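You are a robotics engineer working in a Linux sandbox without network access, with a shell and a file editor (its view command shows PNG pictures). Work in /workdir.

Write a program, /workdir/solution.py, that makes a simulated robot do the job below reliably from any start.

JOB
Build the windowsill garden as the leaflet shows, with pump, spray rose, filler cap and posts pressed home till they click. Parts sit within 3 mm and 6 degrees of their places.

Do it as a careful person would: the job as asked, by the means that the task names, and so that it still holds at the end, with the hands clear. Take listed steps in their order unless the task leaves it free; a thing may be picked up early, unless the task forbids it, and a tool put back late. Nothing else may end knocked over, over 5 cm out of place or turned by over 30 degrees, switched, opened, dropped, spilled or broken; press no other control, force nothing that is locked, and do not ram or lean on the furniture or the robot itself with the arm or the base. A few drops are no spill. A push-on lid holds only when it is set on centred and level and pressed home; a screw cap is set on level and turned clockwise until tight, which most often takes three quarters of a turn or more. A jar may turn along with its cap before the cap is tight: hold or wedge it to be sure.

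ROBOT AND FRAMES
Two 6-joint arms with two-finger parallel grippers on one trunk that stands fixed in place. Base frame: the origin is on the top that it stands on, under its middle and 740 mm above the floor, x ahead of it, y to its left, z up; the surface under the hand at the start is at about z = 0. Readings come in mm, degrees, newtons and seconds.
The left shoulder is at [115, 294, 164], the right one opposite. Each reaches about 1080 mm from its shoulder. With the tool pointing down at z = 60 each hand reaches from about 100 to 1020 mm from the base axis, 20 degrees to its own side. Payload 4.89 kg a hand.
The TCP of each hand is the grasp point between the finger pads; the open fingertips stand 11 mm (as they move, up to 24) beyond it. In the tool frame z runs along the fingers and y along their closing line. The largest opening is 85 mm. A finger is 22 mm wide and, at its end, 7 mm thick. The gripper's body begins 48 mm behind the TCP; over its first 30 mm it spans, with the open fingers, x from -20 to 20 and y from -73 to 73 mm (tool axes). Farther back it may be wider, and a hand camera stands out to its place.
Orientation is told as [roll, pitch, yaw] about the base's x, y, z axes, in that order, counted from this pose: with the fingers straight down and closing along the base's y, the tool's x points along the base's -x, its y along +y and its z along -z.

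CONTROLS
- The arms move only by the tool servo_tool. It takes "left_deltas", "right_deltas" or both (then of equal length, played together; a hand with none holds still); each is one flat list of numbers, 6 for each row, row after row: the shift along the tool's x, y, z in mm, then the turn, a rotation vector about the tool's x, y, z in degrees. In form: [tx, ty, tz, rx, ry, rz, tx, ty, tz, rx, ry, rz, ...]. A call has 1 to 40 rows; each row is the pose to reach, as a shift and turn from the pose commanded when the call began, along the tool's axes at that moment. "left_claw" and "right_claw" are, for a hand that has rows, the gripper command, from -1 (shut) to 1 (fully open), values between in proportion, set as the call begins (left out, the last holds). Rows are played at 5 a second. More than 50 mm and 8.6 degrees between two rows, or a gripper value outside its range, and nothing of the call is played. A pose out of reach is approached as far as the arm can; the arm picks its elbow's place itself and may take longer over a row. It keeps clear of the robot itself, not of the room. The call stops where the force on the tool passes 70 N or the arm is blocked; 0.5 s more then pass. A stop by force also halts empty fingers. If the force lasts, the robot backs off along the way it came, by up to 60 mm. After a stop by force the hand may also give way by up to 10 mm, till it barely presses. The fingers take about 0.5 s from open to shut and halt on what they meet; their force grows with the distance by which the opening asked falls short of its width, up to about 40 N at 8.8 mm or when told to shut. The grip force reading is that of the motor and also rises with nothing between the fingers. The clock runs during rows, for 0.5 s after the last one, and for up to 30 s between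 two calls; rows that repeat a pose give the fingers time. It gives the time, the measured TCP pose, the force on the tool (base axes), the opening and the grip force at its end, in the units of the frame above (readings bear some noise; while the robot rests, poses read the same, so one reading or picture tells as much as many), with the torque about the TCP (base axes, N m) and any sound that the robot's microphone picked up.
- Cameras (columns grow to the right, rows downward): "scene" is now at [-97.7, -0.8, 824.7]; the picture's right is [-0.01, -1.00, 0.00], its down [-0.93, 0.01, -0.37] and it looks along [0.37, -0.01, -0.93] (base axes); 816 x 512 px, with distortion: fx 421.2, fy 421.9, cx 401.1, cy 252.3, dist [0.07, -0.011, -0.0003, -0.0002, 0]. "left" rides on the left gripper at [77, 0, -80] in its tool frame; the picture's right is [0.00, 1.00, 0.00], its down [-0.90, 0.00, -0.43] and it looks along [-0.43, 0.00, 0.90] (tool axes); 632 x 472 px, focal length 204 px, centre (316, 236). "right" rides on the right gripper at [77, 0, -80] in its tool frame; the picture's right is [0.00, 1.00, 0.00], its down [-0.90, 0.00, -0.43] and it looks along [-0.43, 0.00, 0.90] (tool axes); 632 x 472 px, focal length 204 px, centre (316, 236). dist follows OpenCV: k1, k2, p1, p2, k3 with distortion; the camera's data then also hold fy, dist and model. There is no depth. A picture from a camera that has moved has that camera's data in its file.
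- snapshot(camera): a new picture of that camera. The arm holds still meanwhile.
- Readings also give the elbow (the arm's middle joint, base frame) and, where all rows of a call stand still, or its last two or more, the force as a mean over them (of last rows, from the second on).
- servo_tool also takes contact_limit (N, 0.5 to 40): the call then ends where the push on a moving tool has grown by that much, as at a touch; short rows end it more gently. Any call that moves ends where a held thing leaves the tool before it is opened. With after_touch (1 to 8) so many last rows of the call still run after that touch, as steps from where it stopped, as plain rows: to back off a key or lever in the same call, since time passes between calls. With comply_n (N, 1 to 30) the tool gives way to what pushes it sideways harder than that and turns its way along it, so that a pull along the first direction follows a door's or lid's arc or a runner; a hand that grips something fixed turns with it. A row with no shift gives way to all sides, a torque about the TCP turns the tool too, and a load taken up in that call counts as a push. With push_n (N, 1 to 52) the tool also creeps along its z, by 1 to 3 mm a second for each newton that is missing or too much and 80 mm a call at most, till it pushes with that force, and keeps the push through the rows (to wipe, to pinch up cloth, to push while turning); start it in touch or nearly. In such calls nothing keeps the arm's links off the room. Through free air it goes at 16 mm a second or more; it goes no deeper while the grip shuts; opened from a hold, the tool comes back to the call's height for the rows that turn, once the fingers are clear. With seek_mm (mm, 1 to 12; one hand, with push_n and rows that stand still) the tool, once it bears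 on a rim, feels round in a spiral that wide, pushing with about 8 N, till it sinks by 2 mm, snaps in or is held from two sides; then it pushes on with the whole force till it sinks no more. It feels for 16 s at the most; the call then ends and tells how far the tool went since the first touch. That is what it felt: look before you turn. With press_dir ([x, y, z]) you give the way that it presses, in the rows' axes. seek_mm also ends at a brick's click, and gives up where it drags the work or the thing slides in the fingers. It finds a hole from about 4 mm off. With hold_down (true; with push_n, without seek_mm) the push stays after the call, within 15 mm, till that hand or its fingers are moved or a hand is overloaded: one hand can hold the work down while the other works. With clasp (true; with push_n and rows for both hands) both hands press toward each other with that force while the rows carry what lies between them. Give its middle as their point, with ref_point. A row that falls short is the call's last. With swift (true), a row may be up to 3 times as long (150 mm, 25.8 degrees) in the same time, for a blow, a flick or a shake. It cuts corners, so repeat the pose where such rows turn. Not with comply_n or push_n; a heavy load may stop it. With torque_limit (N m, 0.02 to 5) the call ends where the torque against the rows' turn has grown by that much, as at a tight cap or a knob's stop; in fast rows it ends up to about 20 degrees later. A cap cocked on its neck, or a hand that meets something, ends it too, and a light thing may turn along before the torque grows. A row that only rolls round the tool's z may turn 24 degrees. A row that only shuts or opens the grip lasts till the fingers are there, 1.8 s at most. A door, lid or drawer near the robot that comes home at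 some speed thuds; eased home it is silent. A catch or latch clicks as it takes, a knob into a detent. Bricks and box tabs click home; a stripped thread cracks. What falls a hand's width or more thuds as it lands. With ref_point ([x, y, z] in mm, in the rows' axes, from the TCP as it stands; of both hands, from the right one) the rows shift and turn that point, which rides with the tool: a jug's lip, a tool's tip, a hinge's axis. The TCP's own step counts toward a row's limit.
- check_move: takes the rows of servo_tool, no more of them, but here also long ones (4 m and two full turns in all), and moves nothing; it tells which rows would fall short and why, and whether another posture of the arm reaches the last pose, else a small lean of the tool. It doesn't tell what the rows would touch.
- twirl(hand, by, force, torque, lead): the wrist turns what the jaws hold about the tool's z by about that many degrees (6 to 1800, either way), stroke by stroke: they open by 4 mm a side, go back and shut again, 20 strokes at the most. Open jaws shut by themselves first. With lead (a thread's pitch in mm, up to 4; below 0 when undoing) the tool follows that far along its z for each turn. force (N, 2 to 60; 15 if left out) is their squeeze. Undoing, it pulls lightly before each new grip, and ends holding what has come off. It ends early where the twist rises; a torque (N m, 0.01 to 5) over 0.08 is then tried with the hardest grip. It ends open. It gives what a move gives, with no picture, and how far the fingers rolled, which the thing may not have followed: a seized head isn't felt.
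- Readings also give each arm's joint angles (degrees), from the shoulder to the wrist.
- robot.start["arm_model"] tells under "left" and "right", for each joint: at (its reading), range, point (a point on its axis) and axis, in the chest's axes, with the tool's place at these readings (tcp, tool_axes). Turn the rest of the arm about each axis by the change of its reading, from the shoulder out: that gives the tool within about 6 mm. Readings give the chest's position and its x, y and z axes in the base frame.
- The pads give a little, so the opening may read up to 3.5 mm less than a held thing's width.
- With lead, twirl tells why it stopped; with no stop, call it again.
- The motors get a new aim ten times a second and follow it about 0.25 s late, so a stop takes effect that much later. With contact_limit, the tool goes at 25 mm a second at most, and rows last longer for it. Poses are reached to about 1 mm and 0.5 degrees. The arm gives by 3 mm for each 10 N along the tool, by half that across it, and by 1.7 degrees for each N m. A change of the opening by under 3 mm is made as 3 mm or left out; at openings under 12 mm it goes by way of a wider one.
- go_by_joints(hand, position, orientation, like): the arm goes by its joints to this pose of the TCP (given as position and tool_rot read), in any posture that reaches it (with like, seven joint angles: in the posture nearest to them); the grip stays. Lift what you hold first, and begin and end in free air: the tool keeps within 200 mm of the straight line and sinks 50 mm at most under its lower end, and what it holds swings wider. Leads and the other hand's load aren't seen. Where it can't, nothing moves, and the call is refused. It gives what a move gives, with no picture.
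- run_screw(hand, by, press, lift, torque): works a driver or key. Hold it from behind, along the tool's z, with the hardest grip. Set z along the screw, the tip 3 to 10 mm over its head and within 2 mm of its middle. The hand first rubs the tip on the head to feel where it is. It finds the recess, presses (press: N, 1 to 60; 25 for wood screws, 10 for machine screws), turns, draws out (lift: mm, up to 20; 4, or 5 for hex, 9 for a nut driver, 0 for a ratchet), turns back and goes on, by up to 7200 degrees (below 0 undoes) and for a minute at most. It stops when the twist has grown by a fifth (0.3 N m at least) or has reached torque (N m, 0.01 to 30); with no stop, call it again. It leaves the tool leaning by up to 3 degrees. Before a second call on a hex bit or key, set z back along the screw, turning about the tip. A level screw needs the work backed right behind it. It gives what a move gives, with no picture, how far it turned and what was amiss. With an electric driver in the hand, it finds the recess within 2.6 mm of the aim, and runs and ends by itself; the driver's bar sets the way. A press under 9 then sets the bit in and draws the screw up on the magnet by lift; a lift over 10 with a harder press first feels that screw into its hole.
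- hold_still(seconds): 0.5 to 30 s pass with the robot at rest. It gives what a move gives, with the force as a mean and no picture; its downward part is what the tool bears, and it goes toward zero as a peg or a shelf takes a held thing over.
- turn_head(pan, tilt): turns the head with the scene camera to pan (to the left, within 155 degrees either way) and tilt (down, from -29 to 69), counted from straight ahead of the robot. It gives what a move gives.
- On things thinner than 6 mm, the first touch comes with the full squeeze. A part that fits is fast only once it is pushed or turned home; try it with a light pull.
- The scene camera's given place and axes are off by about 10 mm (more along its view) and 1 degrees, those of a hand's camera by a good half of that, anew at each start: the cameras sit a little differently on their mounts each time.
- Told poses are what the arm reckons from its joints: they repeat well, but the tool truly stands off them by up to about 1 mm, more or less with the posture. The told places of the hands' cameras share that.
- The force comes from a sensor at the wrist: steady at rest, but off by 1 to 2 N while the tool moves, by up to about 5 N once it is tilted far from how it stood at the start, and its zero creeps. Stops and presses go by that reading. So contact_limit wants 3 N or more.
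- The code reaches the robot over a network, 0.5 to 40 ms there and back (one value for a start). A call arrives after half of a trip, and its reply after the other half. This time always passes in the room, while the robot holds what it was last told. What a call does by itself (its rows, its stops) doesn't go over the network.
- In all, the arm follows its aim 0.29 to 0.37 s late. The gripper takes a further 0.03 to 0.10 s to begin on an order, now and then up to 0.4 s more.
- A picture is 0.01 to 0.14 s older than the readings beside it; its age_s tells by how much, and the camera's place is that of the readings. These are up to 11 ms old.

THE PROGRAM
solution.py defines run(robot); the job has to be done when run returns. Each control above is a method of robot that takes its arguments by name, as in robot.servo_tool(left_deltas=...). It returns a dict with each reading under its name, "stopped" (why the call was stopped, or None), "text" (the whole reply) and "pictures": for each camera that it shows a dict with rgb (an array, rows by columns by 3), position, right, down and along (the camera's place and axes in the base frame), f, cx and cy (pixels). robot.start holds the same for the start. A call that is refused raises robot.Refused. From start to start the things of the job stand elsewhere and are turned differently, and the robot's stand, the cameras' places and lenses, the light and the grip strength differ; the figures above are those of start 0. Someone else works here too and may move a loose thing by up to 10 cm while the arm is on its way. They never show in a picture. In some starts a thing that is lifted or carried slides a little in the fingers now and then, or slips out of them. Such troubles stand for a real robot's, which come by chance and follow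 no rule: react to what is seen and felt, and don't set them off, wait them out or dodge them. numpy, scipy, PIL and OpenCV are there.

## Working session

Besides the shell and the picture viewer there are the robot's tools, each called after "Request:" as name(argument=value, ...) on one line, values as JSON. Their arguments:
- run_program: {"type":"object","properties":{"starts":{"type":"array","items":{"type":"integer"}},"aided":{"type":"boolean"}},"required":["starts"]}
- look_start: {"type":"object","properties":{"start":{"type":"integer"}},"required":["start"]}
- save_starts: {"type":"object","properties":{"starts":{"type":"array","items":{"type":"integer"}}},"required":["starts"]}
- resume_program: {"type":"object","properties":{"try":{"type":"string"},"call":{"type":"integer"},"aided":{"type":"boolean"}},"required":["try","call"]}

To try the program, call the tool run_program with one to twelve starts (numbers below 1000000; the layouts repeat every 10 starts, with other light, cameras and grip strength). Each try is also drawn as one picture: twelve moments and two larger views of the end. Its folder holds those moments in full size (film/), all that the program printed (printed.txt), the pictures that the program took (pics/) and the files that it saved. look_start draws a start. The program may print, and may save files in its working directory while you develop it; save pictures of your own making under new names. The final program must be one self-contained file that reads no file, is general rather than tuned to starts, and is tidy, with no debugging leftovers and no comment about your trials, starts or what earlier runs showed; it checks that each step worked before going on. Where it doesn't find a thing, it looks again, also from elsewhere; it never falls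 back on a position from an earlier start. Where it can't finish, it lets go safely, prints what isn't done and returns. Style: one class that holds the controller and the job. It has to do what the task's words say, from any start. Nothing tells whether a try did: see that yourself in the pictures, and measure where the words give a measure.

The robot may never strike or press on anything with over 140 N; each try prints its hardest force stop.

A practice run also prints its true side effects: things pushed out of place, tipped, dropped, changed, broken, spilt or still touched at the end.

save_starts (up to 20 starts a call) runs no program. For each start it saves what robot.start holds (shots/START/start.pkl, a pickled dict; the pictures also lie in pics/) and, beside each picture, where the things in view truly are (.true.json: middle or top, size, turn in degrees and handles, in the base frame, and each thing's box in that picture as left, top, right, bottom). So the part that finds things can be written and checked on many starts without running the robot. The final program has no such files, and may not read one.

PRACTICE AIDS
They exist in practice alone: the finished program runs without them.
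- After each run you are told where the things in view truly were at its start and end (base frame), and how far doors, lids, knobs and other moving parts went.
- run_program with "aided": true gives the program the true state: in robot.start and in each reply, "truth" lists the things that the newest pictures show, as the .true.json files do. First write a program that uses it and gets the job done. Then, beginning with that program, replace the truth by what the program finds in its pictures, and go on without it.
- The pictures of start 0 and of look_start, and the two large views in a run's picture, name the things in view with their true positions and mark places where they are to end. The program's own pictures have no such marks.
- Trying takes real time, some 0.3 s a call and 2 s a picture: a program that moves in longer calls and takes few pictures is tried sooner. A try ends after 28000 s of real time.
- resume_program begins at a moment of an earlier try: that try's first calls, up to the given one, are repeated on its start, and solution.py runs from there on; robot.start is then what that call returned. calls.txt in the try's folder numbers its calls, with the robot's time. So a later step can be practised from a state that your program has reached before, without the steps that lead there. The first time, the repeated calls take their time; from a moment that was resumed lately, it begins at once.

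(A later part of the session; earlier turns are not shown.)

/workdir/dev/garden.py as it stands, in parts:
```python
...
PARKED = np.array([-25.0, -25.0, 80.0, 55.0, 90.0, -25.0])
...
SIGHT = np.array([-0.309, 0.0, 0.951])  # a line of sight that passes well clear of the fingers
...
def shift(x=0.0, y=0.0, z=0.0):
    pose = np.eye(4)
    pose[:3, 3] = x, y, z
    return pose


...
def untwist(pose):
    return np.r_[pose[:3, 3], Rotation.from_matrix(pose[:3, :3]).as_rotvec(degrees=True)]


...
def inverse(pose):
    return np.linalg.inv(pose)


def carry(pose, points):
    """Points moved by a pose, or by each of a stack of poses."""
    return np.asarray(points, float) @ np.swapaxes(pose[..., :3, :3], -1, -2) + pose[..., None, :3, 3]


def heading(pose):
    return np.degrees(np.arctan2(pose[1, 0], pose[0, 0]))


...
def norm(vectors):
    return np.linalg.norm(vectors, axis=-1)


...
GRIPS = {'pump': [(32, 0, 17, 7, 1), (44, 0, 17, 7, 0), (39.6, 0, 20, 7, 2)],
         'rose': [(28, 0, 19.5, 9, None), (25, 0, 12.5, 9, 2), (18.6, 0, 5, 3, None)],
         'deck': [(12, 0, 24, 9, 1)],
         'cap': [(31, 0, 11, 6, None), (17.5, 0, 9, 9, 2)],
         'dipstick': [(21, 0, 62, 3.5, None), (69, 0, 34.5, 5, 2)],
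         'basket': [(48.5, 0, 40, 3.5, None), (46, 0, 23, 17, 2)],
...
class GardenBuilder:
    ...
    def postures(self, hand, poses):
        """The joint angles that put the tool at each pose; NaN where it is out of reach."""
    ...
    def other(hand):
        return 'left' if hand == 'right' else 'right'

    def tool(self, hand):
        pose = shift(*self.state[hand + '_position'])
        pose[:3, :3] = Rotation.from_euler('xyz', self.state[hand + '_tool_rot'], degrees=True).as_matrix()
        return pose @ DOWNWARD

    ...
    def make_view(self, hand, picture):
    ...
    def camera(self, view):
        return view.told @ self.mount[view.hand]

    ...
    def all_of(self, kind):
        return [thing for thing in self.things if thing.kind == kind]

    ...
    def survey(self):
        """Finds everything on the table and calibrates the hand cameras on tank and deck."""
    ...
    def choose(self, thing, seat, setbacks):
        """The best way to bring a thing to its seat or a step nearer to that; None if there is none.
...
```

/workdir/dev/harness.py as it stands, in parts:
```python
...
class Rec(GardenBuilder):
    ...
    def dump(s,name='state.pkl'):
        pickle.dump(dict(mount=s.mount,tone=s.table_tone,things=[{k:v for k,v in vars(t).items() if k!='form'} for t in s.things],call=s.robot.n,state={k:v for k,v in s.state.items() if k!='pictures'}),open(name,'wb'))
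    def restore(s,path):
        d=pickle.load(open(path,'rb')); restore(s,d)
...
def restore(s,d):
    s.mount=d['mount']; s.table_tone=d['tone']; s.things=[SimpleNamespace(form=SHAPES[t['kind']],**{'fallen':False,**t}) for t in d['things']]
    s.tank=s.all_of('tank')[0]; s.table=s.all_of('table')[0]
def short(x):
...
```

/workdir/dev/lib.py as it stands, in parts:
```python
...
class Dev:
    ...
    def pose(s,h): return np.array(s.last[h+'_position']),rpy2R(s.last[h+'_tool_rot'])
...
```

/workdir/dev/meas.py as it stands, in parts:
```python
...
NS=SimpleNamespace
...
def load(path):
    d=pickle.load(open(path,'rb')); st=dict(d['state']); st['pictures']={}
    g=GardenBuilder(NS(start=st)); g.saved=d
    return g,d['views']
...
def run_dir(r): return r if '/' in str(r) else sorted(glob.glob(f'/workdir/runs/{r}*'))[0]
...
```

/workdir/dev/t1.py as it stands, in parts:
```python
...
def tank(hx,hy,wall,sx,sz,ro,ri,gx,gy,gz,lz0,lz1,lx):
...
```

```bash
cd /workdir && cat src/40_vision.py; sed -n 90,120p dev/meas.py
```

```text
    # ------------------------------------------------------------------ pictures and model fitting

    def make_view(self, hand, picture):
        axes = np.stack([picture[name] for name in ('right', 'down', 'along')], 1)
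        told = shift(*picture['position'])
        told[:3, :3] = Rotation.from_matrix(axes).as_matrix()
        return SimpleNamespace(hand=hand, told=told, tool=self.tool(hand), opening=self.opening(hand),
                               joints={name: self.joints(name) for name in HANDS},
                               focal=np.array([picture['f'], picture.get('fy', picture['f'])]),
                               centre=np.array([picture['cx'], picture['cy']]) - 0.5,
                               lens=np.array(picture.get('dist', np.zeros(5)), float),
                               rgb=np.array(picture['rgb']), maps={})

    def snap(self, hand):
        self.rest(hand)
        self.views.append(self.make_view(hand, self.robot.snapshot(camera=hand)['pictures'][hand]))
        return self.views[-1]

    def camera(self, view):
        return view.told @ self.mount[view.hand]

    def project(self, view, points, camera=None):
        """Pixel places of points; far outside the picture for those behind the camera."""
        camera = self.camera(view) if camera is None else camera
        local = (points - camera[:3, 3]) @ camera[:3, :3]
        flat = np.where(local[..., 2:] > 5, local[..., :2] / np.maximum(local[..., 2:], 5), 9.0)
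        if view.lens.any():
            squared = np.minimum((flat ** 2).sum(-1, keepdims=True), 4.0)
            flat = flat * (1 + view.lens[0] * squared + view.lens[1] * squared ** 2)
        return flat * view.focal + view.centre

    @staticmethod
    def sample(image, pixels):
        """An image's values at pixel places of any array shape."""
        flat = np.reshape(pixels, (-1, 2)).astype(np.float32)
        padded = np.resize(flat, (len(flat) // 1024 + 1, 1024, 2))
        values = cv2.remap(image, padded, None, cv2.INTER_LINEAR, borderMode=cv2.BORDER_REPLICATE)
        return values.reshape((-1,) + image.shape[2:])[:len(flat)].reshape(pixels.shape[:-1] + image.shape[2:])

    @staticmethod
    def contrast(view):
        """The picture as brightness and two stressed colour differences, smoothed, in hundredths of a level."""
        if 'contrast' not in view.maps:
            mix = np.array([[33, 34, 33], [70, -70, 0], [30, 30, -60]], np.float32)
            view.maps['contrast'] = np.int16(cv2.GaussianBlur(view.rgb.astype(np.float32) @ mix.T, (0, 0), 0.6))
        return view.maps['contrast']

    def unhidden(self, view):
        """The mask of the pixels that are clear of the hand's own fingers."""
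        height, width = view.rgb.shape[:2]
        if 'fingers' not in view.maps:
            mask = np.zeros((height, width), np.uint8)
            mask[3:-3, 3:-3] = 1
            tip, inner = fingertip(view.opening), view.opening / 2
            pieces = [[(x, y, z) for x in (-12.5, 12.5) for y in (inner - 1.5, inner + 14)
                       for z in (tip + 1.5, tip - 40)],
                      [(x, y, z) for x in (-20, 20) for y, z in ((inner - 2, tip - 38), (inner + 32, tip - 42),
                                                                 (75, -75), (10, -70))],
                      [(x, y, z) for x in (-38, 38) for y in (0, 40) for z in (-72, -90)] + [(0, 0, -46), (0, 30, -46)]]
            for piece in pieces:
                for side in (-1, 1):
                    corners = self.project(view, carry(view.tool, np.multiply(piece, [1, side, 1])))
                    cv2.fillConvexPoly(mask, cv2.convexHull(corners.round().astype(np.int32)), 0)
            view.maps['fingers'] = mask
        return view.maps['fingers']

    def uncovered(self, view, pixels):
        return self.sample(self.unhidden(view), pixels) > 0

    @staticmethod
    def outline(form, eye):
        """The edges of a shape that can be seen from a point, both in the shape's own frame."""
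        edges = [form.edges]
        for low_radius, bottom, high_radius, top in form.cones:
            slope = (high_radius - low_radius) / (top - bottom)
            cosine = (low_radius + slope * (eye[2] - bottom)) / max(norm(eye[:2]), 1e-6)
            if abs(cosine) < 0.9:
                for angle in np.arctan2(eye[1], eye[0]) + np.arccos(cosine) * np.array([-1, 1]):
                    out = np.array([np.cos(angle), np.sin(angle), 0])
                    edges.append(line(low_radius * out + bottom * UP, high_radius * out + top * UP))
        edges = np.concatenate(edges)
        if form.hollow:
            return edges
        rays = eye - edges[:, :3]
        steps = np.r_[np.arange(2.0, 30, 2.0), np.arange(30.0, 150, 3.0)][:, None]
        depth = distance_to_blocks(edges[:, None, :3] + steps * (rays / norm(rays)[:, None])[:, None], form.blocks)
        return edges[depth.min(axis=(1, 2)) > -0.4]

    def in_sight(self, view, points, blocks):
        """Whether points lie in the picture with none of the blocks before them."""
        seen = self.uncovered(view, self.project(view, points))
        if len(blocks) and seen.any():
            eye = self.camera(view)[:3, 3]
            rays = points[seen][:, None] + np.linspace(0.02, 0.9, 28)[:, None] * (eye - points[seen])[:, None]
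            near = distance_to_blocks(rays[::6], blocks).min(axis=(0, 1)) < 40
            if near.any():
                seen[seen] = distance_to_blocks(rays, blocks[near]).min(axis=(1, 2)) > 0.0
        return seen

    def cross_edges(self, view, pose, form, offsets, blocks):
        """The visible edges of a shape, their pixel places and normals, and the picture's slopes across them."""
        edges = self.outline(form, carry(inverse(pose), [self.camera(view)[:3, 3]])[0])
        edges = edges[self.in_sight(view, carry(pose, edges[:, :3]), blocks)]
        pixels = self.project(view, carry(pose, edges[:, :3]))
        along = self.project(view, carry(pose, edges[:, :3] + edges[:, 3:])) - pixels
        along /= np.maximum(norm(along), 1e-6)[:, None]
        across = along[:, ::-1] * [-1, 1]
        places = (pixels[:, None, None] + across[:, None, None] * offsets[:, None, None]
                  + along[:, None, None] * np.array([-1.2, 0, 1.2])[:, None])
        profile = self.sample(self.contrast(view), places).mean(2) / 100
        level = profile[..., 0].mean(1, keepdims=True) + 40
        return edges, pixels, across, norm(profile[:, 2:] - profile[:, :-2]) / level

    def clarity(self, views, pose, form, *ignored):
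        """The share of a shape's edges that stand out from their surroundings, however faint they are."""
        offsets = np.arange(-7, 7.1, 0.5)
        slopes = np.concatenate([self.cross_edges(view, pose, form, offsets, self.screens(view, *ignored))[-1]
                                 for view in views])
        if not len(slopes):
            return 0.0
        near = slopes[:, np.abs(offsets[1:-1]) <= 1].max(1)
        around = np.percentile(slopes[:, np.abs(offsets[1:-1]) >= 2], 60, axis=1)
        return np.clip((near - 1.3 * around) / (0.6 * near + 0.004), 0, 1).sum() / (len(slopes) + 3)

    def match_edges(self, view, pose, form, reach, blocks=()):
        """Looks across each visible edge of a shape for the nearest strong edge in the picture."""
        offsets = np.arange(-reach - 1.5, reach + 1.6, 0.5)
        edges, pixels, across, strength = self.cross_edges(view, pose, form, offsets, blocks)
        before, here, after = strength[:, :-2], strength[:, 1:-1], strength[:, 2:]
        merit = np.where((here >= before) & (here > after), here / (here + 0.08), 0)
        merit = merit * np.exp(-0.5 * (offsets[2:-2] / (0.6 * reach + 0.3)) ** 2)
        rows, best = np.arange(len(edges)), merit.argmax(1)
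        before, here, after = before[rows, best], here[rows, best], after[rows, best]
        found = offsets[2:-2][best] + 0.25 * (after - before) / np.maximum(2 * here - before - after, 1e-6)
        weight = np.where(merit[rows, best] > 0, here ** 2 / (here ** 2 + 0.025 ** 2), 0)
        found = np.where(weight > 0, found, 0)
        return SimpleNamespace(view=view, edges=edges, pixels=pixels + across * found[:, None], across=across,
                               weight=weight, offset=found)

    def trace(self, view, thing):
        """A shape made of those edges of a thing that a picture shows, each set just where it is seen."""
        match = self.match_edges(view, thing.pose, thing.form, 2, self.screens(view, thing))
        camera = inverse(thing.pose) @ self.camera(view)
        depth = (match.edges[:, :3] - camera[:3, 3]) @ camera[:3, 2]
        match.edges[:, :3] += (match.across * (match.offset * depth)[:, None] / view.focal) @ camera[:3, :2].T
        return SimpleNamespace(edges=match.edges[match.weight > 0.4], cones=(), hollow=True)

    def misfit(self, match, pose, camera=None, softness=0.6):
        """Weighted pixel distances to the matched edges, with large ones softened."""
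        pixels = self.project(match.view, carry(pose, match.edges[:, :3]), camera)
        away = ((pixels - match.pixels) * match.across).sum(1)
        return np.sign(away) * np.sqrt(match.weight * np.log1p((away / softness) ** 2))

    def fit(self, views, pose, form, spread, reaches=(5, 3, 1.5), ignored=(), frame=None):
        """Fits a shape's pose to the pictures; also tells the share of its edges that the pictures bear out.

        spread is the doubt about each of the three shifts and turns, in the given frame or at the shape's origin.
        """
        frame = shift(*pose[:3, 3]) if frame is None else frame
        spread, local = np.array(spread, float), inverse(frame) @ pose
        free = np.eye(6)[spread > 0] * spread

        def posed(values):
            return frame @ twist(values @ free) @ local

        def matched(values, reach):
            return [self.match_edges(view, posed(values), form, reach, blocks) for view, blocks in zip(views, screens)]

        values, screens = np.zeros(len(free)), [self.screens(view, *ignored) for view in views]
        for reach in reaches:
            matches = matched(values, reach)
            values = least_squares(lambda trial: np.concatenate(
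                [trial] + [self.misfit(match, posed(trial), None, 0.3 * reach) for match in matches]),
                values, max_nfev=12).x
        return posed(values), self.support(matched(values, 1.5))

    def edge_map(self, view, slack):
        """For eight directions, how much more of an edge lies within slack pixels than is usual nearby."""
        if ('edges', slack) not in view.maps:
            image = cv2.GaussianBlur(self.contrast(view) / np.float32(100), (0, 0), 0.55)
            level = cv2.blur(image[..., 0], (9, 9)) + 40
            dx, dy = (cv2.Sobel(image, cv2.CV_32F, a, 1 - a, scale=1 / 8) for a in (1, 0))
            xx, xy, yy = (cv2.GaussianBlur((a * b).sum(-1), (0, 0), 0.7) for a, b in ((dx, dx), (dx, dy), (dy, dy)))
            disc = cv2.getStructuringElement(cv2.MORPH_ELLIPSE, (2 * slack + 1,) * 2)
            layers = []
            for angle in np.arange(8) * np.pi / 8:
                cos, sin = float(np.cos(angle)), float(np.sin(angle))
                along = np.sqrt(np.maximum(cos * cos * xx + 2 * cos * sin * xy + sin * sin * yy, 0))
                across = np.sqrt(np.maximum(xx + yy - along ** 2, 0))
                strength = np.maximum(across - 1.5 * along, 0) / level
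                layer = cv2.dilate(strength / (strength + 0.015), disc)
                layers.append(layer - 0.7 * cv2.GaussianBlur(layer, (0, 0), 5 + slack))
            view.maps['edges', slack] = (np.array(layers) * 125).astype(np.int8)
        return view.maps['edges', slack]

    def edge_evidence(self, view, poses, edges, slack):
        """For each pose, the summed edge strength along the given edges and the number of them in the picture."""
        total, count = [], []
        layers = self.edge_map(view, slack)
        for some in np.array_split(poses, len(poses) // 500 + 1):
            pixels = self.project(view, carry(some, edges[:, :3]))
            along = self.project(view, carry(some, edges[:, :3] + edges[:, 3:])) - pixels
            layer = np.rint(np.arctan2(along[..., 1], along[..., 0]) * 8 / np.pi).astype(int) % 8
            seen = self.uncovered(view, pixels)
            column, row = np.moveaxis(np.rint(pixels * seen[..., None]).astype(int), -1, 0)
            total.append((layers[layer, row, column] * seen).sum(1, dtype=float) / 125)
            count.append(seen.sum(1))
        return np.concatenate(total), np.concatenate(count)

    def rate(self, views, poses, edges, slack):
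        total, count = sum((self.edge_evidence(view, poses, edges, slack) for view in views), np.zeros((2, len(poses))))
        return total / (count + 0.7 * len(edges))

    def search(self, views, form, centre, reach, step, yaw_step, slack, by_colour=False):
        """The likeliest upright poses of a shape within reach (x, y, yaw) of a pose, best first."""
        def around(pose, halves, steps):
            axes = [np.arange(-int(half / by), int(half / by) + 1) * by for half, by in zip(halves, steps)]
            return pose @ flat_poses(*[axis.ravel() for axis in np.meshgrid(*axes)])

        steps = np.array([step, step, yaw_step])
        poses = around(centre, reach, steps)
        if by_colour and views:
            spots = carry(poses, np.linspace(form.paint.min(0), form.paint.max(0), 7))
            colour = sum(self.sample(self.tint(view, form.colour), self.project(view, spots))
                         * self.uncovered(view, self.project(view, spots)).astype(np.float32) for view in views)
            poses = poses[np.argsort(-np.sqrt(colour).sum(1))[:8000]]
        rating, found = self.rate(views, poses, form.marks, slack), []
        for _ in range(6):
            best = poses[rating.argmax()]
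            rating[(norm(poses[:, :2, 3] - best[:2, 3]) < 2.5 * step)
                   & (poses[:, :2, 0] @ best[:2, 0] > np.cos(np.radians(2.5 * yaw_step)))] = -1
            fine = around(best, steps, steps / 3)
            fine_rating = self.rate(views, fine, form.marks, slack - 2)
            found.append((fine_rating.max(), fine[fine_rating.argmax()]))
        for view, used in product(views, (slack, slack - 2)):
            del view.maps['edges', used]
        return [pose for _, pose in sorted(found, key=lambda one: -one[0])]

    def calibrate(self, views, things, reaches):
        """Fits both cameras' mounts and the places of upright things to the same pictures."""
        scale = np.array([6.0, 6.0, 10.0, 0.8, 0.8, 0.8])
        for reach in reaches:
            matches = [(index, self.match_edges(view, thing.pose, SHAPES[thing.kind], reach, self.screens(view, thing)))
                       for index, thing in enumerate(things) for view in views]

            def unpack(values):
                return ({hand: twist(part * scale) for hand, part in zip(HANDS, values[:12].reshape(2, 6))},
                        [thing.pose @ flat_poses(*part) for thing, part in zip(things, values[12:].reshape(-1, 3))])

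            def misfits(values):
                mounts, poses = unpack(values)
                return np.concatenate([values[:12], values[12:] / 20] + [
                    self.misfit(match, poses[index], match.view.told @ mounts[match.view.hand], 0.3 * reach)
                    for index, match in matches if len(match.edges)])

            start = np.concatenate([untwist(self.mount[hand]) / scale for hand in HANDS] + [np.zeros(3 * len(things))])
            self.mount, poses = unpack(least_squares(misfits, start, max_nfev=8).x)
            for thing, pose in zip(things, poses):
                thing.pose = pose
        for view in views:
            view.maps.pop('fingers', None)
        return {hand: self.support([match for _, match in matches if match.view.hand == hand]) for hand in HANDS}

    @staticmethod
    def support(matches):
        """The share of the matched edges that lie where they were looked for."""
        shares = np.concatenate([[]] + [match.weight * np.exp(-0.5 * match.offset ** 2) for match in matches])
        return shares.sum() / (len(shares) + 3)
        if only is None or only(v): v.rgb=cv2.imread(P[len(V)])[:,:,::-1].copy()
        V.append(v)
    d=pickle.load(open(r+'/'+state,'rb')); g=GardenBuilder(NS(start=d['state'])); harness.restore(g,d)
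    return g,V
```

```bash
cd /workdir && cat src/60_grasp.py src/20_arm.py
```

```text
    # ------------------------------------------------------------------ choosing grasps

    @staticmethod
    def grasps(thing):
        """The ways to take a thing as it rests: its pose in the hand, the width, and the tool poses that give both."""
        pose, found = thing.pose, []
        ground = carry(pose, thing.form.skin)[:, 2].min()
        for rank, (width, x, z, depth, axis) in enumerate(GRIPS[thing.kind]):
            if axis is not None and abs(pose[2, axis]) > 0.5:
                continue
            middle = carry(pose, [[x, 0, z]])[0]
            standing = axis is None and abs(pose[2, 2]) > 0.999
            closing = pose[:3, axis] if axis is not None else pose[:3, 1] if standing else np.cross(UP, pose[:3, 2])
            spins = np.arange(0, 360, 15) if standing else np.arange(-30, 31, 15) if axis is None else np.zeros(1)
            for turned in range(0, 360, 360 if standing else 30 if axis is None and abs(pose[2, 2]) > 0.97 else 180):
                level = (turn('z', np.degrees(np.arctan2(closing[1], closing[0])) - 90)
                         @ turn('x', np.degrees(np.arcsin(closing[2]))) @ turn('z', turned))
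                for pitch in (0, 15, -15, 30, -30, 42, -42, 52, -52, 62, -62):
                    cos, sin = np.cos(np.radians(pitch)), np.sin(np.radians(pitch))
                    sunk = depth * cos + 11 * abs(sin) + 2.5 + ground - middle[2]
                    tool = (shift(*middle + max(sunk, 0) * UP) @ level @ turn('y', pitch) @ DOWNWARD
                            @ shift(z=depth - fingertip(width)))
                    held = inverse(tool) @ pose
                    across, along, deep = carry(held, thing.form.paint).T
                    too_wide = ((abs(across) < 12) & (abs(along) > width / 2 + 1) & (deep < fingertip(width))).any()
                    palm_gap = distance_to_blocks(carry(inverse(held), [PALM]), thing.form.blocks).min()
                    if sunk > depth + 3 or palm_gap < 25 or too_wide:
                        continue
                    straight = -held[2, 2] > np.cos(np.radians(SEAT_TILT.get(thing.kind, 2)))
                    found.append(SimpleNamespace(held=held, width=width, cost=1.2 * rank + max(sunk, 0) / 4,
                                                 seats=x == 0 and abs(held[1, 2]) < 0.03 and straight,
                                                 tools=pose @ turn('z', spins) @ inverse(held)))
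        return found

    def effort(self, hand, tools, opening, blocks, beside):
        """How awkward each tool pose is to come down to; infinite where that can't be done."""
        costs = np.full(len(tools), np.inf)
        tilts = np.degrees(np.arccos(np.clip(-tools[:, 2, 2], -1, 1)))
        joints = [self.postures(hand, shift(z=height) @ tools) for height in (0, 30, 60, HOVER)]
        kept = np.flatnonzero(np.isfinite(joints).all((0, 2)) & (tilts < 66))
        gaps = np.full(len(tools), np.inf)
        for level, margin in zip(joints, (1.0, 2.0, 3.0, 5.0)):
            if len(kept):
                gap = self.clearance(hand, level[kept], blocks, opening, floor=-20.0, beside=beside)
                gaps[kept] = np.minimum(gaps[kept], gap)
                kept = kept[gap > margin]
        if len(kept):
            # The robot has its own idea of what is too near to itself.
            balked = np.any([np.abs(joints - balk).max(2).min(0)[kept] < 10 for balk in self.balks[hand]], 0)
            room = np.minimum(joints[0] - JOINT_LOW, JOINT_HIGH - joints[0])[kept].min(1)
            low = self.clearance(hand, joints[0][kept], MAST, opening, beside=beside) < 1.0
            body = self.clearance(hand, joints[0][kept], MAST, opening, floor=-np.inf, beside=beside)
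            sight = carry(tools[kept], np.linspace(CAMERA, (fingertip(opening) - 8) * UP, 16)[:-2])
            blind = distance_to_blocks(sight, blocks).min(axis=(1, 2)) < 4
            costs[kept] = np.where(low, np.inf, tilts[kept] / 12 + 16 / (gaps[kept] + 1) + 10 / (room + 4) + 5 * blind
                                   + 30 / (body + 4) + np.abs(joints[0][kept, 5]) / 300
                                   + np.maximum(joints[0][kept, 0] - 70, 0) / 8 + 8 * balked)
        return costs

    def spots(self, thing, stance):
        """Poses at free places near the tank in which a thing can be set down for a new grip, with their costs."""
        lowest = carry(stance, thing.form.skin)[:, 2].min()
        stance = shift(*-carry(stance, [thing.form.middle])[0, :2], -lowest) @ stance
        size = norm(carry(stance, thing.form.skin)[:, :2]).max()
        places, blocks = self.free_places(40, 20, thing), self.obstacles(thing)
        room = distance_to_blocks(places + 20 * UP, blocks).min(1) - size
        headroom = distance_to_blocks(places + 130 * UP, blocks).min(1)
        rim = (TABLE - np.abs(carry(inverse(self.table.pose), places)[:, :2])).min(1) - size
        cost = (norm(places - self.tank.pose[:3, 3]) / 300 + 3 * (norm(places - thing.pose[:3, 3]) < 60)
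                + ([80, 100, 250] / np.maximum(np.c_[room - 15, headroom, rim], 1)).sum(1))
        chosen = []
        for index in cost.argsort():
            if len(chosen) < 14 and (norm(places[chosen] - places[index]) > 100).all():
                chosen.append(index)
        chosen, yaws = (axis.ravel() for axis in np.meshgrid(chosen, np.arange(SPOT_TURNS) * 360 / SPOT_TURNS))
        ends = flat_poses(*places[chosen, :2].T, yaws) @ stance
        blocked = distance_to_blocks(carry(ends, thing.form.skin), blocks).min(axis=(1, 2)) < 25
        costs = np.where(blocked, np.inf, RELAY + cost[chosen] - cost.min())
        return SimpleNamespace(seated=False, ends=ends, costs=costs)

    def destinations(self, thing, seat):
        """Sets of poses that a thing may be put in, with their costs: its seat, then the steps that lead there."""
        goal = None
        if seat is not None:
            ends = seat @ turn('z', np.arange(0, 360, SYMMETRY.get(thing.kind, 15)))
            goal = SimpleNamespace(seated=True, ends=ends, costs=np.zeros(len(ends)))
            yield goal
        stances = [stance for stance, least in ((np.eye(4), 0), (turn('y', 100), 143), (thing.pose, 37))
                   if tilt_of(thing.pose) >= least]
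        for stance in thing.form.rests if thing.kind == 'post' else stances:
            step = self.spots(thing, stance)
            onward = self.onward(thing, step.ends, goal) if goal else np.zeros(len(step.ends))
            if thing.form.round and stance[2, 2] == 1:
                onward = np.tile(onward.reshape(SPOT_TURNS, -1).min(0), SPOT_TURNS)
            goal, step.costs = step, step.costs + onward
            yield goal

    def putting(self, grasp, hand, goal, blocks, beside):
        """What it costs to put a thing that is held in this way into each pose of a set."""
        if goal.seated and not grasp.seats:
            return np.full(len(goal.ends), np.inf)
        return goal.costs + self.effort(hand, goal.ends @ inverse(grasp.held), grasp.width + RELEASE, blocks, beside)

    def onward(self, thing, starts, goal):
        """For each of some resting poses, what it costs to take a thing from there to a set of poses."""
        costs, blocks = np.full(len(starts), goal.costs.min() + 40), self.obstacles(thing)
        resting = SimpleNamespace(kind=thing.kind, form=thing.form, pose=starts[0])
        for grasp, hand in product(self.grasps(resting), HANDS):
            put = self.putting(grasp, hand, goal, blocks, PARKED).min()
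            if np.isfinite(put):
                picks = self.effort(hand, starts @ inverse(grasp.held), grasp.width + PLAY, blocks, PARKED)
                costs = np.minimum(costs, grasp.cost + picks + put)
        return costs

    def choose(self, thing, seat, setbacks):
        """The best way to bring a thing to its seat or a step nearer to that; None if there is none.

        Setbacks blur the costs, so that a way that has failed is not chosen again and again.
        """
        blocks, best = self.obstacles(thing), SimpleNamespace(cost=np.inf)
        for goal in self.destinations(thing, seat):
            for beside, grasp, hand in product(PARKINGS, self.grasps(thing), HANDS):
                start = grasp.cost + 3 * (beside is not PARKINGS[0]) + 0.5 * (not self.parked(self.other(hand)))
                start += self.random.uniform(0, setbacks)
                if start + goal.costs.min() + np.degrees(np.arccos(-grasp.tools[0, 2, 2])) / 12 + 1 > best.cost:
                    continue
                picks = start + self.effort(hand, grasp.tools, grasp.width + PLAY, blocks, beside)
                picks += self.random.uniform(0, setbacks, len(picks))
                if thing.kind in LONG_PARTS and np.isfinite(picks).all():
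                    lifted, load = self.postures(hand, shift(z=HOVER) @ grasp.tools), carry(grasp.held, thing.form.skin)
                    picks -= self.load_gaps(hand, lifted, blocks, load, beside)[0].clip(max=0) / 3
                if picks.min() + goal.costs.min() + 1 < best.cost:
                    puts = self.putting(grasp, hand, goal, blocks, beside)
                    puts += self.random.uniform(0, setbacks, len(puts))
                    if picks.min() + puts.min() < best.cost:
                        best = SimpleNamespace(cost=picks.min() + puts.min(), hand=hand, beside=beside,
                                               seated=goal.seated, tool=grasp.tools[picks.argmin()], held=grasp.held,
                                               width=grasp.width, end=goal.ends[puts.argmin()], setbacks=setbacks)
            if best.cost < 2 * RELAY + 4:
                break
        return best if np.isfinite(best.cost) else None

    # ------------------------------------------------------------------ arm model

    @staticmethod
    def mirror(hand):
        return np.diag([1.0, 1.0 if hand == 'right' else -1.0, 1.0, 1.0])

    def links(self, hand, joints):
        """The poses of shoulder, upper arm, forearm, wrist and tool for a stack of joint angles."""
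        q = np.atleast_2d(joints).T
        shoulder = shift(*SHOULDER) @ turn('z', q[0])
        upper = shoulder @ turn('y', q[1])
        fore = upper @ shift(z=UPPER_ARM) @ turn('y', q[2])
        wrist = fore @ shift(0, WRIST_SIDE, FOREARM) @ turn('y', -q[3])
        tool = wrist @ shift(WRIST_LINK) @ turn('x', 90 - q[4]) @ turn('z', -q[5]) @ DOWNWARD @ shift(z=HAND_LENGTH)
        side = self.mirror(hand)
        return [side @ shoulder, side @ upper, side @ fore, side @ wrist, side @ tool @ side]

    def postures(self, hand, poses):
        """The joint angles that put the tool at each pose; NaN where it is out of reach."""
        side = self.mirror(hand)
        poses = side @ np.reshape(poses, (-1, 4, 4)) @ side
        centre = poses[:, :3, 3] - HAND_LENGTH * poses[:, :3, 2] - SHOULDER
        with np.errstate(invalid='ignore'):
            radial = np.sqrt(centre[:, 0] ** 2 + centre[:, 1] ** 2 - WRIST_SIDE ** 2)
            pan = np.degrees(np.arctan2(centre[:, 1], centre[:, 0]) - np.arctan2(WRIST_SIDE, radial))
            rest = turn('z', -pan) @ poses @ DOWNWARD
            pitch = np.arctan2(rest[:, 0, 2], rest[:, 2, 2])
            out, up = radial - WRIST_LINK * np.cos(pitch), centre[:, 2] + WRIST_LINK * np.sin(pitch)
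            elbow = np.arccos((out ** 2 + up ** 2 - UPPER_ARM ** 2 - FOREARM ** 2) / (2 * UPPER_ARM * FOREARM))
            lift = np.arctan2(out, up) - np.arctan2(FOREARM * np.sin(elbow), UPPER_ARM + FOREARM * np.cos(elbow))
            joints = np.degrees(np.stack([np.radians(wrap(pan)), lift, elbow, lift + elbow - pitch,
                                          np.arccos(np.clip(-rest[:, 1, 2], -1, 1)),
                                          -np.arctan2(rest[:, 1, 0], rest[:, 1, 1])], 1))
            joints[~((joints >= JOINT_LOW) & (joints <= JOINT_HIGH)).all(1) | (radial < 40)] = np.nan
        return joints

    @staticmethod
    def hand_balls(opening):
        """Balls that cover the fingers, the gripper's body and the camera, in the tool frame."""
        tip, inner = fingertip(opening), opening / 2
        finger = np.r_[balls([-7.5, inner + 3.5, tip - 3.5], [7.5, inner + 3.5, tip - 3.5], 3.8, 3),
                       balls([-4.5, inner + 6.5, tip - 13], [-4.5, inner + 6.5, tip - 35], 7, 3),
                       balls([4.5, inner + 6.5, tip - 13], [4.5, inner + 6.5, tip - 35], 7, 3),
                       [[0, inner + 16, tip - 54, 16], [0, 52, -72, 21], [0, 18, -72, 24]]]
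        body = np.r_[balls([0, 0, -115], [0, 0, -185], 42, 3),
                     [[-42, 0, -105, 28], [81, 0, -100, 22], [52, 0, -114, 14]]]
        return np.r_[finger, finger * [1, -1, 1, 1], body]

    def arm_balls(self, hand, joints, opening=FULL_OPENING):
        """Centres and radii of the balls that cover shoulder, upper arm, forearm, wrist and hand."""
        covers = [np.r_[balls([0, 0, -90], [0, 0, 0], 66, 3), balls([0, 50, 0], [0, 160, 0], 62, 3)],
                  np.r_[balls([0, 138, 60], [0, 138, 365], 52, 7), balls([0, 25, 425], [0, 165, 425], 60, 3)],
                  np.r_[[[0, 7, 55, 54]], balls([0, 7, 105], [0, 7, 345], 43, 6)],
                  np.r_[balls([0, -140, 0], [0, -45, 0], 43, 3), balls([-20, 0, 0], [105, 0, 0], 44, 4)],
                  np.r_[self.hand_balls(opening), balls([0, 0, -220], [0, 0, -260], 43, 2)]]
        return [(carry(link, cover[:, :3]), cover[:, 3]) for link, cover in zip(self.links(hand, joints), covers)]

    def arm_gaps(self, hand, joints, blocks, opening=FULL_OPENING, floor=0.0, beside=PARKED):
        """For each posture, the gaps to the robot itself, from links and fingers to the blocks, and to the floor.

        beside is the posture of the other arm.
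        """
        shoulder, upper, fore, wrist, tool = self.arm_balls(hand, joints, opening)
        centres, radii = joined([upper, fore, wrist, tool])
        # The links get more room than the fingers.
        radii = radii + np.where(radii > 30, 10.0, 0.0)
        own = [gap_between(*outer, *inner) - (18 if outer is tool else 6) for outer, inner in
               ((tool, fore), (tool, upper), (tool, shoulder), (wrist, upper), (wrist, shoulder), (fore, shoulder))]
        own += [gap_between(centres, radii, *joined(self.arm_balls(self.other(hand), beside))) - 25,
                (distance_to_blocks(shoulder[0][:, -1], blocks) - shoulder[1][-1]).min(-1)]
        around = distance_to_blocks(centres, blocks).min(-1) - radii
        return np.array([np.min(own, 0), around[:, radii > 30].min(1), around[:, radii <= 30].min(1),
                         (centres[..., 2] - radii).min(-1) - floor])

    def clearance(self, *arguments, **options):
        return self.arm_gaps(*arguments, **options).min(0)

    def load_gaps(self, hand, joints, blocks, load, beside):
        """The gaps from the points of a held thing to the arms, to the blocks, and to the height of the loose parts.

        The gap to the blocks is also given for the case that the thing sinks and swings in the fingers.
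        """
        tools = self.links(hand, joints)[-1]
        points = carry(tools, load)
        sunk = points - (8 + 0.15 * norm(points[..., :2] - tools[:, None, :2, 3]))[..., None] * UP
        arms = [gap_between(points, np.zeros(len(load)), *joined(parts))
                for parts in (self.arm_balls(hand, joints)[:3], self.arm_balls(self.other(hand), beside))]
        around = [distance_to_blocks(some, blocks).min(axis=(1, 2)) - 4 for some in (points, sunk)]
        return np.array([np.min(arms, 0) - 15, *around, points[..., 2].min(1) - PART_HEIGHT])

    # ------------------------------------------------------------------ planning

    @staticmethod
    def between(start, end, step=2.0):
        count = int(np.abs((end - start) * JOINT_WEIGHT).max() / step) + 2
        return np.linspace(start, end, count)

    def at_height(self, hand, joints, low, high=np.inf):
        """The posture with the tool brought between two heights, drawn in toward the shoulder if need be."""
        pose = self.links(hand, joints)[-1][0]
        inward = carry(self.mirror(hand), [SHOULDER])[0, :2] - pose[:2, 3]
        rise = np.clip(pose[2, 3], low, high) - pose[2, 3]
        found = self.postures(hand, [shift(*inward * drawn / norm(inward), rise) @ pose for drawn in (0, 40, 90, 160)])
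        return np.r_[found[np.isfinite(found).all(1)], [joints]][0]

    def plan(self, hand, goal, load):
        """Corner points of a clear way through joint space, or None. A load stays low and over the table if it can."""
        start, beside, blocks = self.joints(hand), self.joints(self.other(hand)), self.obstacles()

        def gaps(joints):
            found = self.arm_gaps(hand, joints, blocks, self.opening(hand), PART_HEIGHT, beside)
            return found if load is None else np.r_[found, self.load_gaps(hand, joints, blocks, load, beside)]

        def free(a, b):
            way = self.between(a, b, 1.0)
            # A gap that is narrow at an end has to widen from there on; one to the robot itself may do so slowly.
            needed, widening = TRAVEL_MARGIN, np.resize([0.2, 1, 1, 1], ends.shape[1])
            for end, gap in zip((start, goal), ends):
                needed = np.minimum(needed, gap - 0.5 + np.outer(np.abs((way - end) * JOINT_WEIGHT).max(1), widening))
            slopes = np.radians(np.cumsum(way[:, 1:4] * [1, 1, -1], 1))
            if (np.sin(slopes) @ [UPPER_ARM, FOREARM, WRIST_LINK]).min() < 35:
                return False
            if np.isfinite(ceiling):
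                track = carry(inverse(self.table.pose), self.links(hand, way)[-1][:, :3, 3])
                if (np.abs(track) > [*TABLE + 10, ceiling]).any():
                    return False
            return all((gaps(way[k::4]).T >= needed[k::4]).all() for k in range(min(4, len(way))))

        if self.clearance(hand, goal, blocks, self.opening(hand), beside=beside)[0] < 0:
            return None
        ends, level = gaps([start, goal]).T, self.links(hand, [start, goal])[-1][:, 2, 3].max(initial=170)
        for ceiling in [level + 70] * (load is not None) + [np.inf]:
            for height in (-np.inf, 130, 170, 220, 280, 350, 430, 520):
                way = [start, self.at_height(hand, start, height), self.at_height(hand, goal, height), goal]
                if all(free(a, b) for a, b in zip(way, way[1:])):
                    return self.straighten(way, free)
            way = self.explore(hand, start, goal, free, ceiling)
            if way:
                return self.straighten(way, free)
        return None

    def explore(self, hand, start, goal, free, ceiling):
        """Grows a tree of free moves from each end until the two meet; the way the arm came is tried first."""
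        trees = [[[start]], [[goal]]]
        for tree, root in zip(trees, (start, goal)):
            # Folded up, the arm can swing past the mast.
            folded = [np.r_[root[0], -33, elbow, elbow - 33, 90, root[5]] for elbow in (135, 110, 85)]
            for aim in [self.at_height(hand, root, height) for height in (130, 220, 350)] + folded + self.trail[hand]:
                tree += [way + [aim] for way in tree if free(way[-1], aim)][:1]
        for attempt in range(1500):
            growing, meeting = trees[::1 - 2 * (attempt % 2)]
            aim = self.random.uniform(JOINT_LOW, JOINT_HIGH)
            if attempt % 4 < 2:
                aim = self.random.normal(growing[self.random.integers(len(growing))][-1], 10 / JOINT_WEIGHT)
            aim[3:5] = self.random.normal([aim[1] + aim[2], 90], 15)
            aim = self.at_height(hand, np.clip(aim, JOINT_LOW, JOINT_HIGH), 120, ceiling - 30)
            for tree in (growing, meeting):
                spans = norm((np.array([way[-1] for way in tree]) - aim) * JOINT_WEIGHT)
                near = tree[spans.argmin()]
                if tree is growing:
                    aim = near[-1] + (aim - near[-1]) * min(1.0, self.random.uniform(5, 35) / spans.min())
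                if not free(near[-1], aim):
                    break
                tree.append(near + [aim])
            else:
                return trees[0][-1] + trees[1][-1][-2::-1]
        return None

    @staticmethod
    def straighten(way, free):
        kept, index = [way[0]], 0
        while index < len(way) - 1:
            index = next(k for k in range(len(way) - 1, index, -1) if k == index + 1 or free(way[index], way[k]))
            kept.append(way[index])
        return kept
```

```bash
cd /workdir/dev && cat > replay.py <<'E'
"""replays the survey of an unaided run from its pictures"""
from meas import *
import json
_v=NS(**pickle.load(open(sorted(glob.glob('/workdir/runs/030_*'))[0]+'/views.seq','rb'))); CAM=inverse(_v.tool)@_v.told
class Replay(GardenBuilder):
    def __init__(s,run):
        st=pickle.load(open('/workdir/shots/0/start.pkl','rb')); super().__init__(NS(start=dict(st)))
        s.files=sorted([p for p in glob.glob(run_dir(run)+'/pics/*.png') if '/000_' not in p],key=lambda p:int(p.split('/')[-1].split('_')[0])); s.all=[]
    def feed(s):
        p=s.files[len(s.all)]; h=p.split('_')[-1][:-4]; pic=json.load(open(p[:-4]+'.json')); pic['rgb']=cv2.imread(p)[:,:,::-1].copy()
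        v=s.make_view(h,pic); v.tool=v.told@inverse(CAM); v.opening=85.1; v.joints={h:s.postures(h,v.tool)[0],s.other(h):PARKED}; v.index=len(s.all)
        s.all.append(v); s.views.append(v); return v
    def rise(s,h): pass
    def overview(s,t):
        for _ in range(8): s.feed()
    def look_at(s,point,*a,**k):
        v=s.feed(); c=s.camera(v); d=v.tool[:3,:3]@SIGHT
        print('  look',v.index,v.hand,np.round(point),'miss %.0f'%norm(np.cross(point-v.told[:3,3],d))); return v
if __name__=='__main__':
    g=Replay(sys.argv[1])
    try: print(g.survey())
    except IndexError: print('out of pictures')
    print(len(g.all),len(g.files))
    for t in g.things: print(t.kind,carry(t.pose,[t.form.middle])[0].round() if t.kind in GRIPS else t.pose[:3,3].round(),round(heading(t.pose)))
    for v in g.all: v.maps={}
    pickle.dump(dict(mount=g.mount,tone=g.table_tone,things=[{k:v for k,v in vars(t).items() if k!='form'} for t in g.things],views=g.all),open('/tmp/replay.pkl','wb'))
E
export OMP_NUM_THREADS=1; time python3 replay.py 035_start158
```

```text
  look 8 right [ 321. -100.   50.] miss 2
  look 9 right [ 321. -100.   50.] miss 0
  look 10 right [ 321. -100.   50.] miss 1
  look 11 right [ 321. -100.   50.] miss 1
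  look 12 right [ 339. -359.   15.] miss 2
  look 13 left [ 321. -100.   50.] miss 1
  look 14 left [ 321. -100.   50.] miss 0
  look 15 left [ 321. -100.   50.] miss 1
  look 16 left [ 321. -100.   50.] miss 2
  look 17 left [ 339. -359.   15.] miss 1
  look 18 right [  78. -292.   22.] miss 2
  look 19 right [ 591. -120.    9.] miss 3
  look 20 right [-58. -96.  15.] miss 1
  look 21 right [577.  43.  30.] miss 2
  look 22 right [77. 75. 22.] miss 2
  look 23 right [835.  87.  30.] miss 1
  look 24 right [77. 76. 22.] miss 2
  look 25 right [-248.  353.   20.] miss 2
  look 26 right [-245. -250.   20.] miss 2
  look 27 left [730. 516.  20.] miss 2
  look 28 right [ 824. -379.   20.] miss 3
  look 29 left [252. 466.  20.] miss 3
  look 30 right [-160. -483.   20.] miss 36
  look 31 left [-270.  -12.   20.] miss 389
  look 32 left [852. 499.  20.] miss 1158
  look 33 left [491. 491.  20.] miss 362
  look 34 left [-123.  306.   20.] miss 1
True
35 35
tank [320. -99.   0.] -174
deck [ 337. -359.    9.] 44
table [309.  29.   0.] -174
leaflet [ 713. -181.    0.] -174
holder [  33. -144.   -0.] 177
post [ -12. -143.   80.] 178
post [  37. -145.   80.] 178
bar [ -90. -123.   16.] 96
dipstick [348.  65.  62.] 0
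basket [484.  32.  30.] 0
pod [836.  88.  30.] 0
dome [234. 166.  22.] 0
pod [577.  44.  30.] 0
dome [  77. -292.   22.] 0
basket [782. 216.  30.] 0
rose [669.  54.  15.] 0
cap [ 591. -120.    9.] 0
dome [-200.  -27.   22.] 0
pod [729.  -2.  30.] 0
basket [402. 151.  30.] 0
pod [750. -77.  30.] 0
basket [712. 163.  30.] 0
pump [689. -85.  15.] -30
dome [77. 77. 22.] 0
real	2m35.401s
user	2m35.018s
sys	0m0.550s
```

```bash
cd /workdir/dev && cat > t96.py <<'E'
from meas import *
import harness,time
for r in sorted(glob.glob('../runs/02[4-9]_*8')+glob.glob('../runs/031_*8')):
    try: d=pickle.load(open(r+'/state0.pkl','rb'))
    except Exception: continue
    print(r,[(t['kind'],t['pose'][:3,3].round(),round(heading(t['pose'])),t['pose'][:3,2].round(2)) for t in d['things'] if t['kind'] in('leaflet','pump','table')]); good=d
d=pickle.load(open('/tmp/replay.pkl','rb'))
print([(t['kind'],t['pose'][:3,3].round(),round(heading(t['pose'])),t['pose'][:3,2].round(2)) for t in d['things'] if t['kind'] in('leaflet','pump','table')])
for dd in (good,d):
    g=GardenBuilder(NS(start=good['state'])); harness.restore(g,dd); t0=time.time()
    p=g.choose(g.all_of('pump')[0],g.tank.pose@shift(0,0,6),0); print(harness.short(p),time.time()-t0)
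    print({h:untwist(m).round(1) for h,m in g.mount.items()})
E
export OMP_NUM_THREADS=1; time python3 t96.py
```

```text
../runs/029_start118 [('table', array([304.,  30.,   0.]), -174, array([0., 0., 1.])), ('leaflet', array([ 710., -181.,    0.]), -175, array([0., 0., 1.])), ('pump', array([694., -73.,  15.]), -27, array([-0.45, -0.89,  0.  ]))]
../runs/031_start138 [('table', array([308.,  29.,   0.]), -174, array([0., 0., 1.])), ('leaflet', array([ 711., -184.,    0.]), -174, array([0., 0., 1.])), ('pump', array([695., -74.,  15.]), -28, array([-0.47, -0.88,  0.  ]))]
[('table', array([309.,  29.,   0.]), -174, array([0., 0., 1.])), ('leaflet', array([ 713., -181.,    0.]), -174, array([0., 0., 1.])), ('pump', array([695., -73.,  15.]), -30, array([-0.49, -0.87,  0.  ]))]
[left c29.0 relay w44 held[-17.    0.  -15.1  69.3  69.3  69.3] end[540. 197.  15.]] 3.3431997299194336
{'left': array([ -4.8,   1.8, -10.8,   0.2,   0.9,   0.6]), 'right': array([  6.8, -10.8,  13.9,   0.4,  -0.2,   0.3])}
[left c28.9 relay w44 held[-17.   -0.  -15.1  69.3  69.3  69.3] end[540. 199.  15.]] 3.5372982025146484
{'left': array([ 1.2,  3.9, 12.9,  0.2, -0.1, -0.7]), 'right': array([-0.7,  1.9,  0.2,  0.3, -0.3,  0.7])}
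real	0m7.379s
user	0m6.424s
sys	0m0.920s
```

View /workdir/runs/035_start158/film.png

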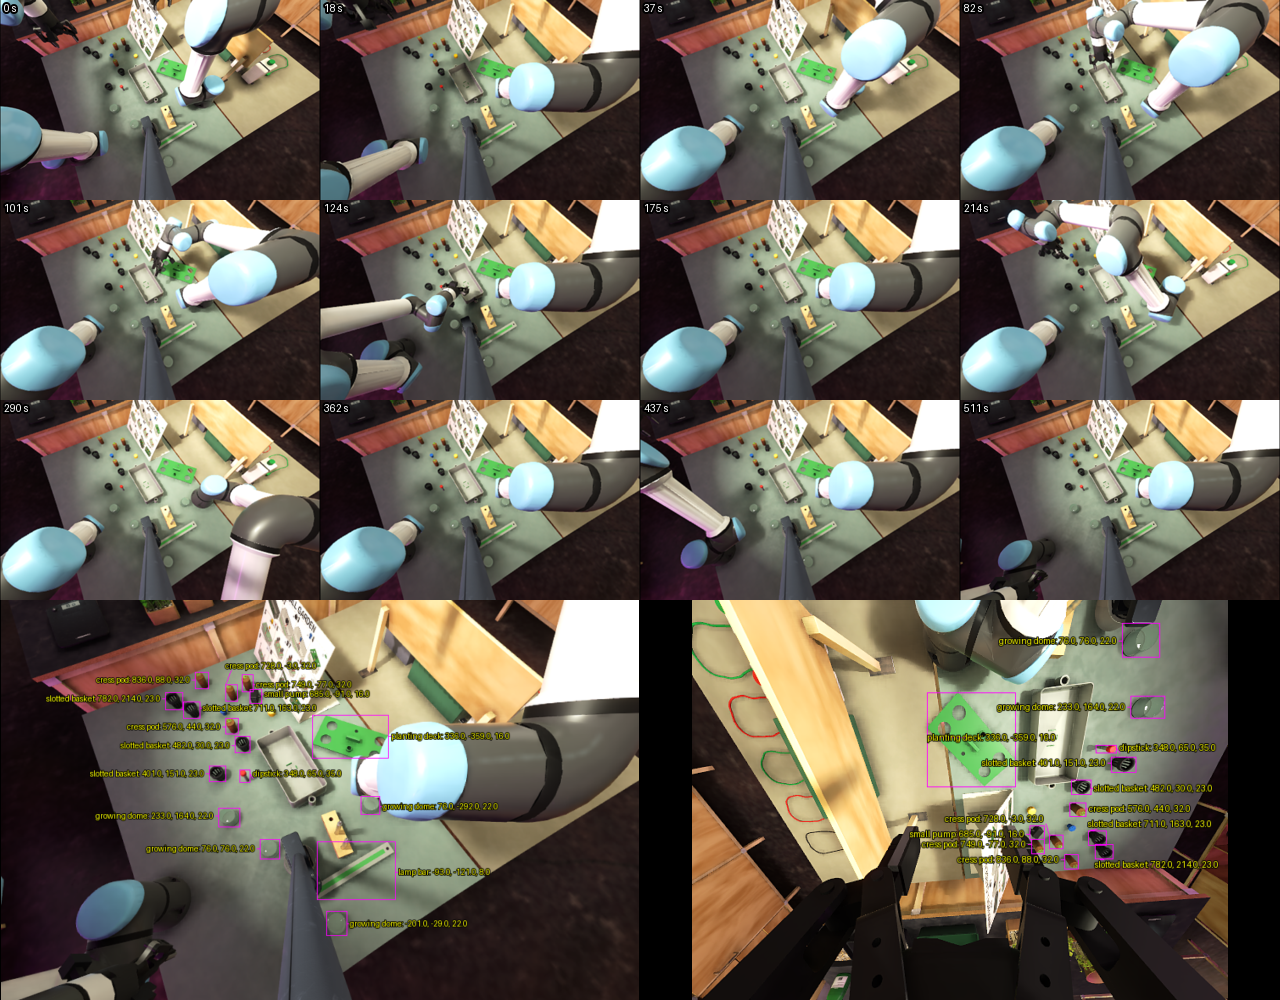

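```bash
cd /workdir && cat src/30_motion.py
```

```text
    # ------------------------------------------------------------------ readings and motion

    @staticmethod
    def other(hand):
        return 'left' if hand == 'right' else 'right'

    def tool(self, hand):
        pose = shift(*self.state[hand + '_position'])
        pose[:3, :3] = Rotation.from_euler('xyz', self.state[hand + '_tool_rot'], degrees=True).as_matrix()
        return pose @ DOWNWARD

    def joints(self, hand):
        return np.delete(np.array(self.state[hand + '_joint angles'], float), 2)

    def opening(self, hand):
        return float(self.state[hand + '_finger_gap'])

    def force(self, hand):
        return np.array(self.state.get(hand + '_mean force', self.state[hand + '_ft_force']), float)

    def load(self, hand):
        """The force on a hand beyond what it read when it last rested in free air."""
        return self.force(hand) - self.unloaded[hand]

    def call(self, control, **arguments):
        self.state = getattr(self.robot, control)(**arguments)
        self.heard += self.state.get('heard') or ''

    def rest(self, hand):
        """Lets a hand come to rest in free air."""
        self.call('hold_still', seconds=0.5)
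        self.aim[hand], self.unloaded[hand] = self.tool(hand), self.force(hand)

    def play(self, hand, poses, opening=None, **options):
        """Plays tool poses as the rows of servo_tool; tells why it was stopped, or None."""
        if opening is not None:
            options[hand + '_claw'] = float(np.clip(2 * opening / FULL_OPENING - 1, -1, 1))
        while len(poses):
            rows = np.array([untwist(inverse(self.aim[hand]) @ pose) for pose in poses[:40]])
            # Near half a turn the rotation vectors of the rows jump apart, so a new call begins there.
            count = 1 + np.append(norm(np.diff(rows[:, 3:], axis=0)) > 8.3, True).argmax()
            options[hand + '_deltas'] = [round(float(value), 4) for value in rows[:count].ravel()]
            try:
                self.call('servo_tool', **options)
            except self.robot.Refused as refusal:
                return f'refused: {refusal}'
            self.aim[hand], poses, stopped = poses[count - 1], poses[count:], self.state['stopped']
            if stopped:
                self.aim[hand] = self.tool(hand) @ shift(*-GIVE * (self.load(hand) @ self.tool(hand)[:3, :3]))
                if self.carried and 'left the tool' in stopped:
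                    raise InterruptedError(stopped)
                return stopped
            if OUT_OF_REACH in self.state['text']:
                self.rest(hand)
                self.balks[hand].append(self.joints(hand))
                return OUT_OF_REACH
        return None

    def glide(self, hand, goal, step=20.0, **options):
        """Moves the tool along a straight line."""
        start = self.aim[hand]
        move = untwist(inverse(start) @ goal)
        count = int(max(norm(move[:3]) / step, norm(move[3:]) / 5.0)) + 1
        return self.play(hand, [start @ twist(move * k / count) for k in range(1, count + 1)] + [goal], **options)

    def set_opening(self, hand, opening):
        return self.play(hand, [self.aim[hand]] * 3, opening)

    def follow(self, hand, way, pace):
        """Moves along corner points in joint space, easing into each; pace is the longest row in mm."""
        rows, self.trail[hand] = [], way[-2::-1]
        for start, end in zip(way, way[1:]):
            joints = self.between(start, end, 0.5)
            poses = self.links(hand, joints)[-1]
            steps = np.array([untwist(inverse(a) @ b) for a, b in zip(poses, poses[1:])])
            effort = np.max([norm(steps[:, :3]) / pace, norm(steps[:, 3:]) / 7.0,
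                             np.abs(np.diff(joints, axis=0)).max(1) / 9.0], 0)
            done = np.r_[0, np.cumsum(effort)]
            speeds = np.r_[0.35, 0.7, np.ones(max(int(done[-1]) - 1, 0)), 0.7, 0.35]
            shares = np.interp(np.cumsum(speeds) / speeds.sum() * done[-1], done, np.linspace(0, 1, len(done)))
            rows += list(self.links(hand, start + shares[:, None] * (end - start))[-1])
        return self.play(hand, rows + rows[-1:])

    def travel(self, hand, goal, load=None):
        """Takes the tool to a pose on a way that is clear of all that is known."""
        target = self.postures(hand, goal)[0]
        for _ in range(2 if np.isfinite(target).all() else 0):
            way = self.plan(hand, target, load)
            stopped = self.follow(hand, way, 45.0 if load is None else 35.0) if way else OUT_OF_REACH
            if stopped != OUT_OF_REACH:
                return stopped is None
        return False

    def parked(self, hand, posture=PARKED):
        return np.abs(self.joints(hand) - posture).max() < 3

    def park(self, hand, posture=PARKED):
        return self.parked(hand, posture) or self.travel(hand, self.links(hand, posture)[-1][0])

    def make_way(self, hand, beside=PARKED):
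        """Parks the other arm, if need be after this one."""
        return self.park(self.other(hand), beside) or self.park(hand) and self.park(self.other(hand), beside)

    def rise(self, hand):
        """Lifts a hand straight out of surroundings that are not known yet."""
        pose = self.tool(hand)
        inward = carry(self.mirror(hand), [SHOULDER])[0, :2] - pose[:2, 3]
        drawn = inward * max(1 - 560 / norm(inward), 0)
        self.glide(hand, shift(z=max(340 - pose[2, 3], 0)) @ pose, 40)
        self.glide(hand, shift(*drawn, 470 - pose[2, 3]) @ pose, 40)
```

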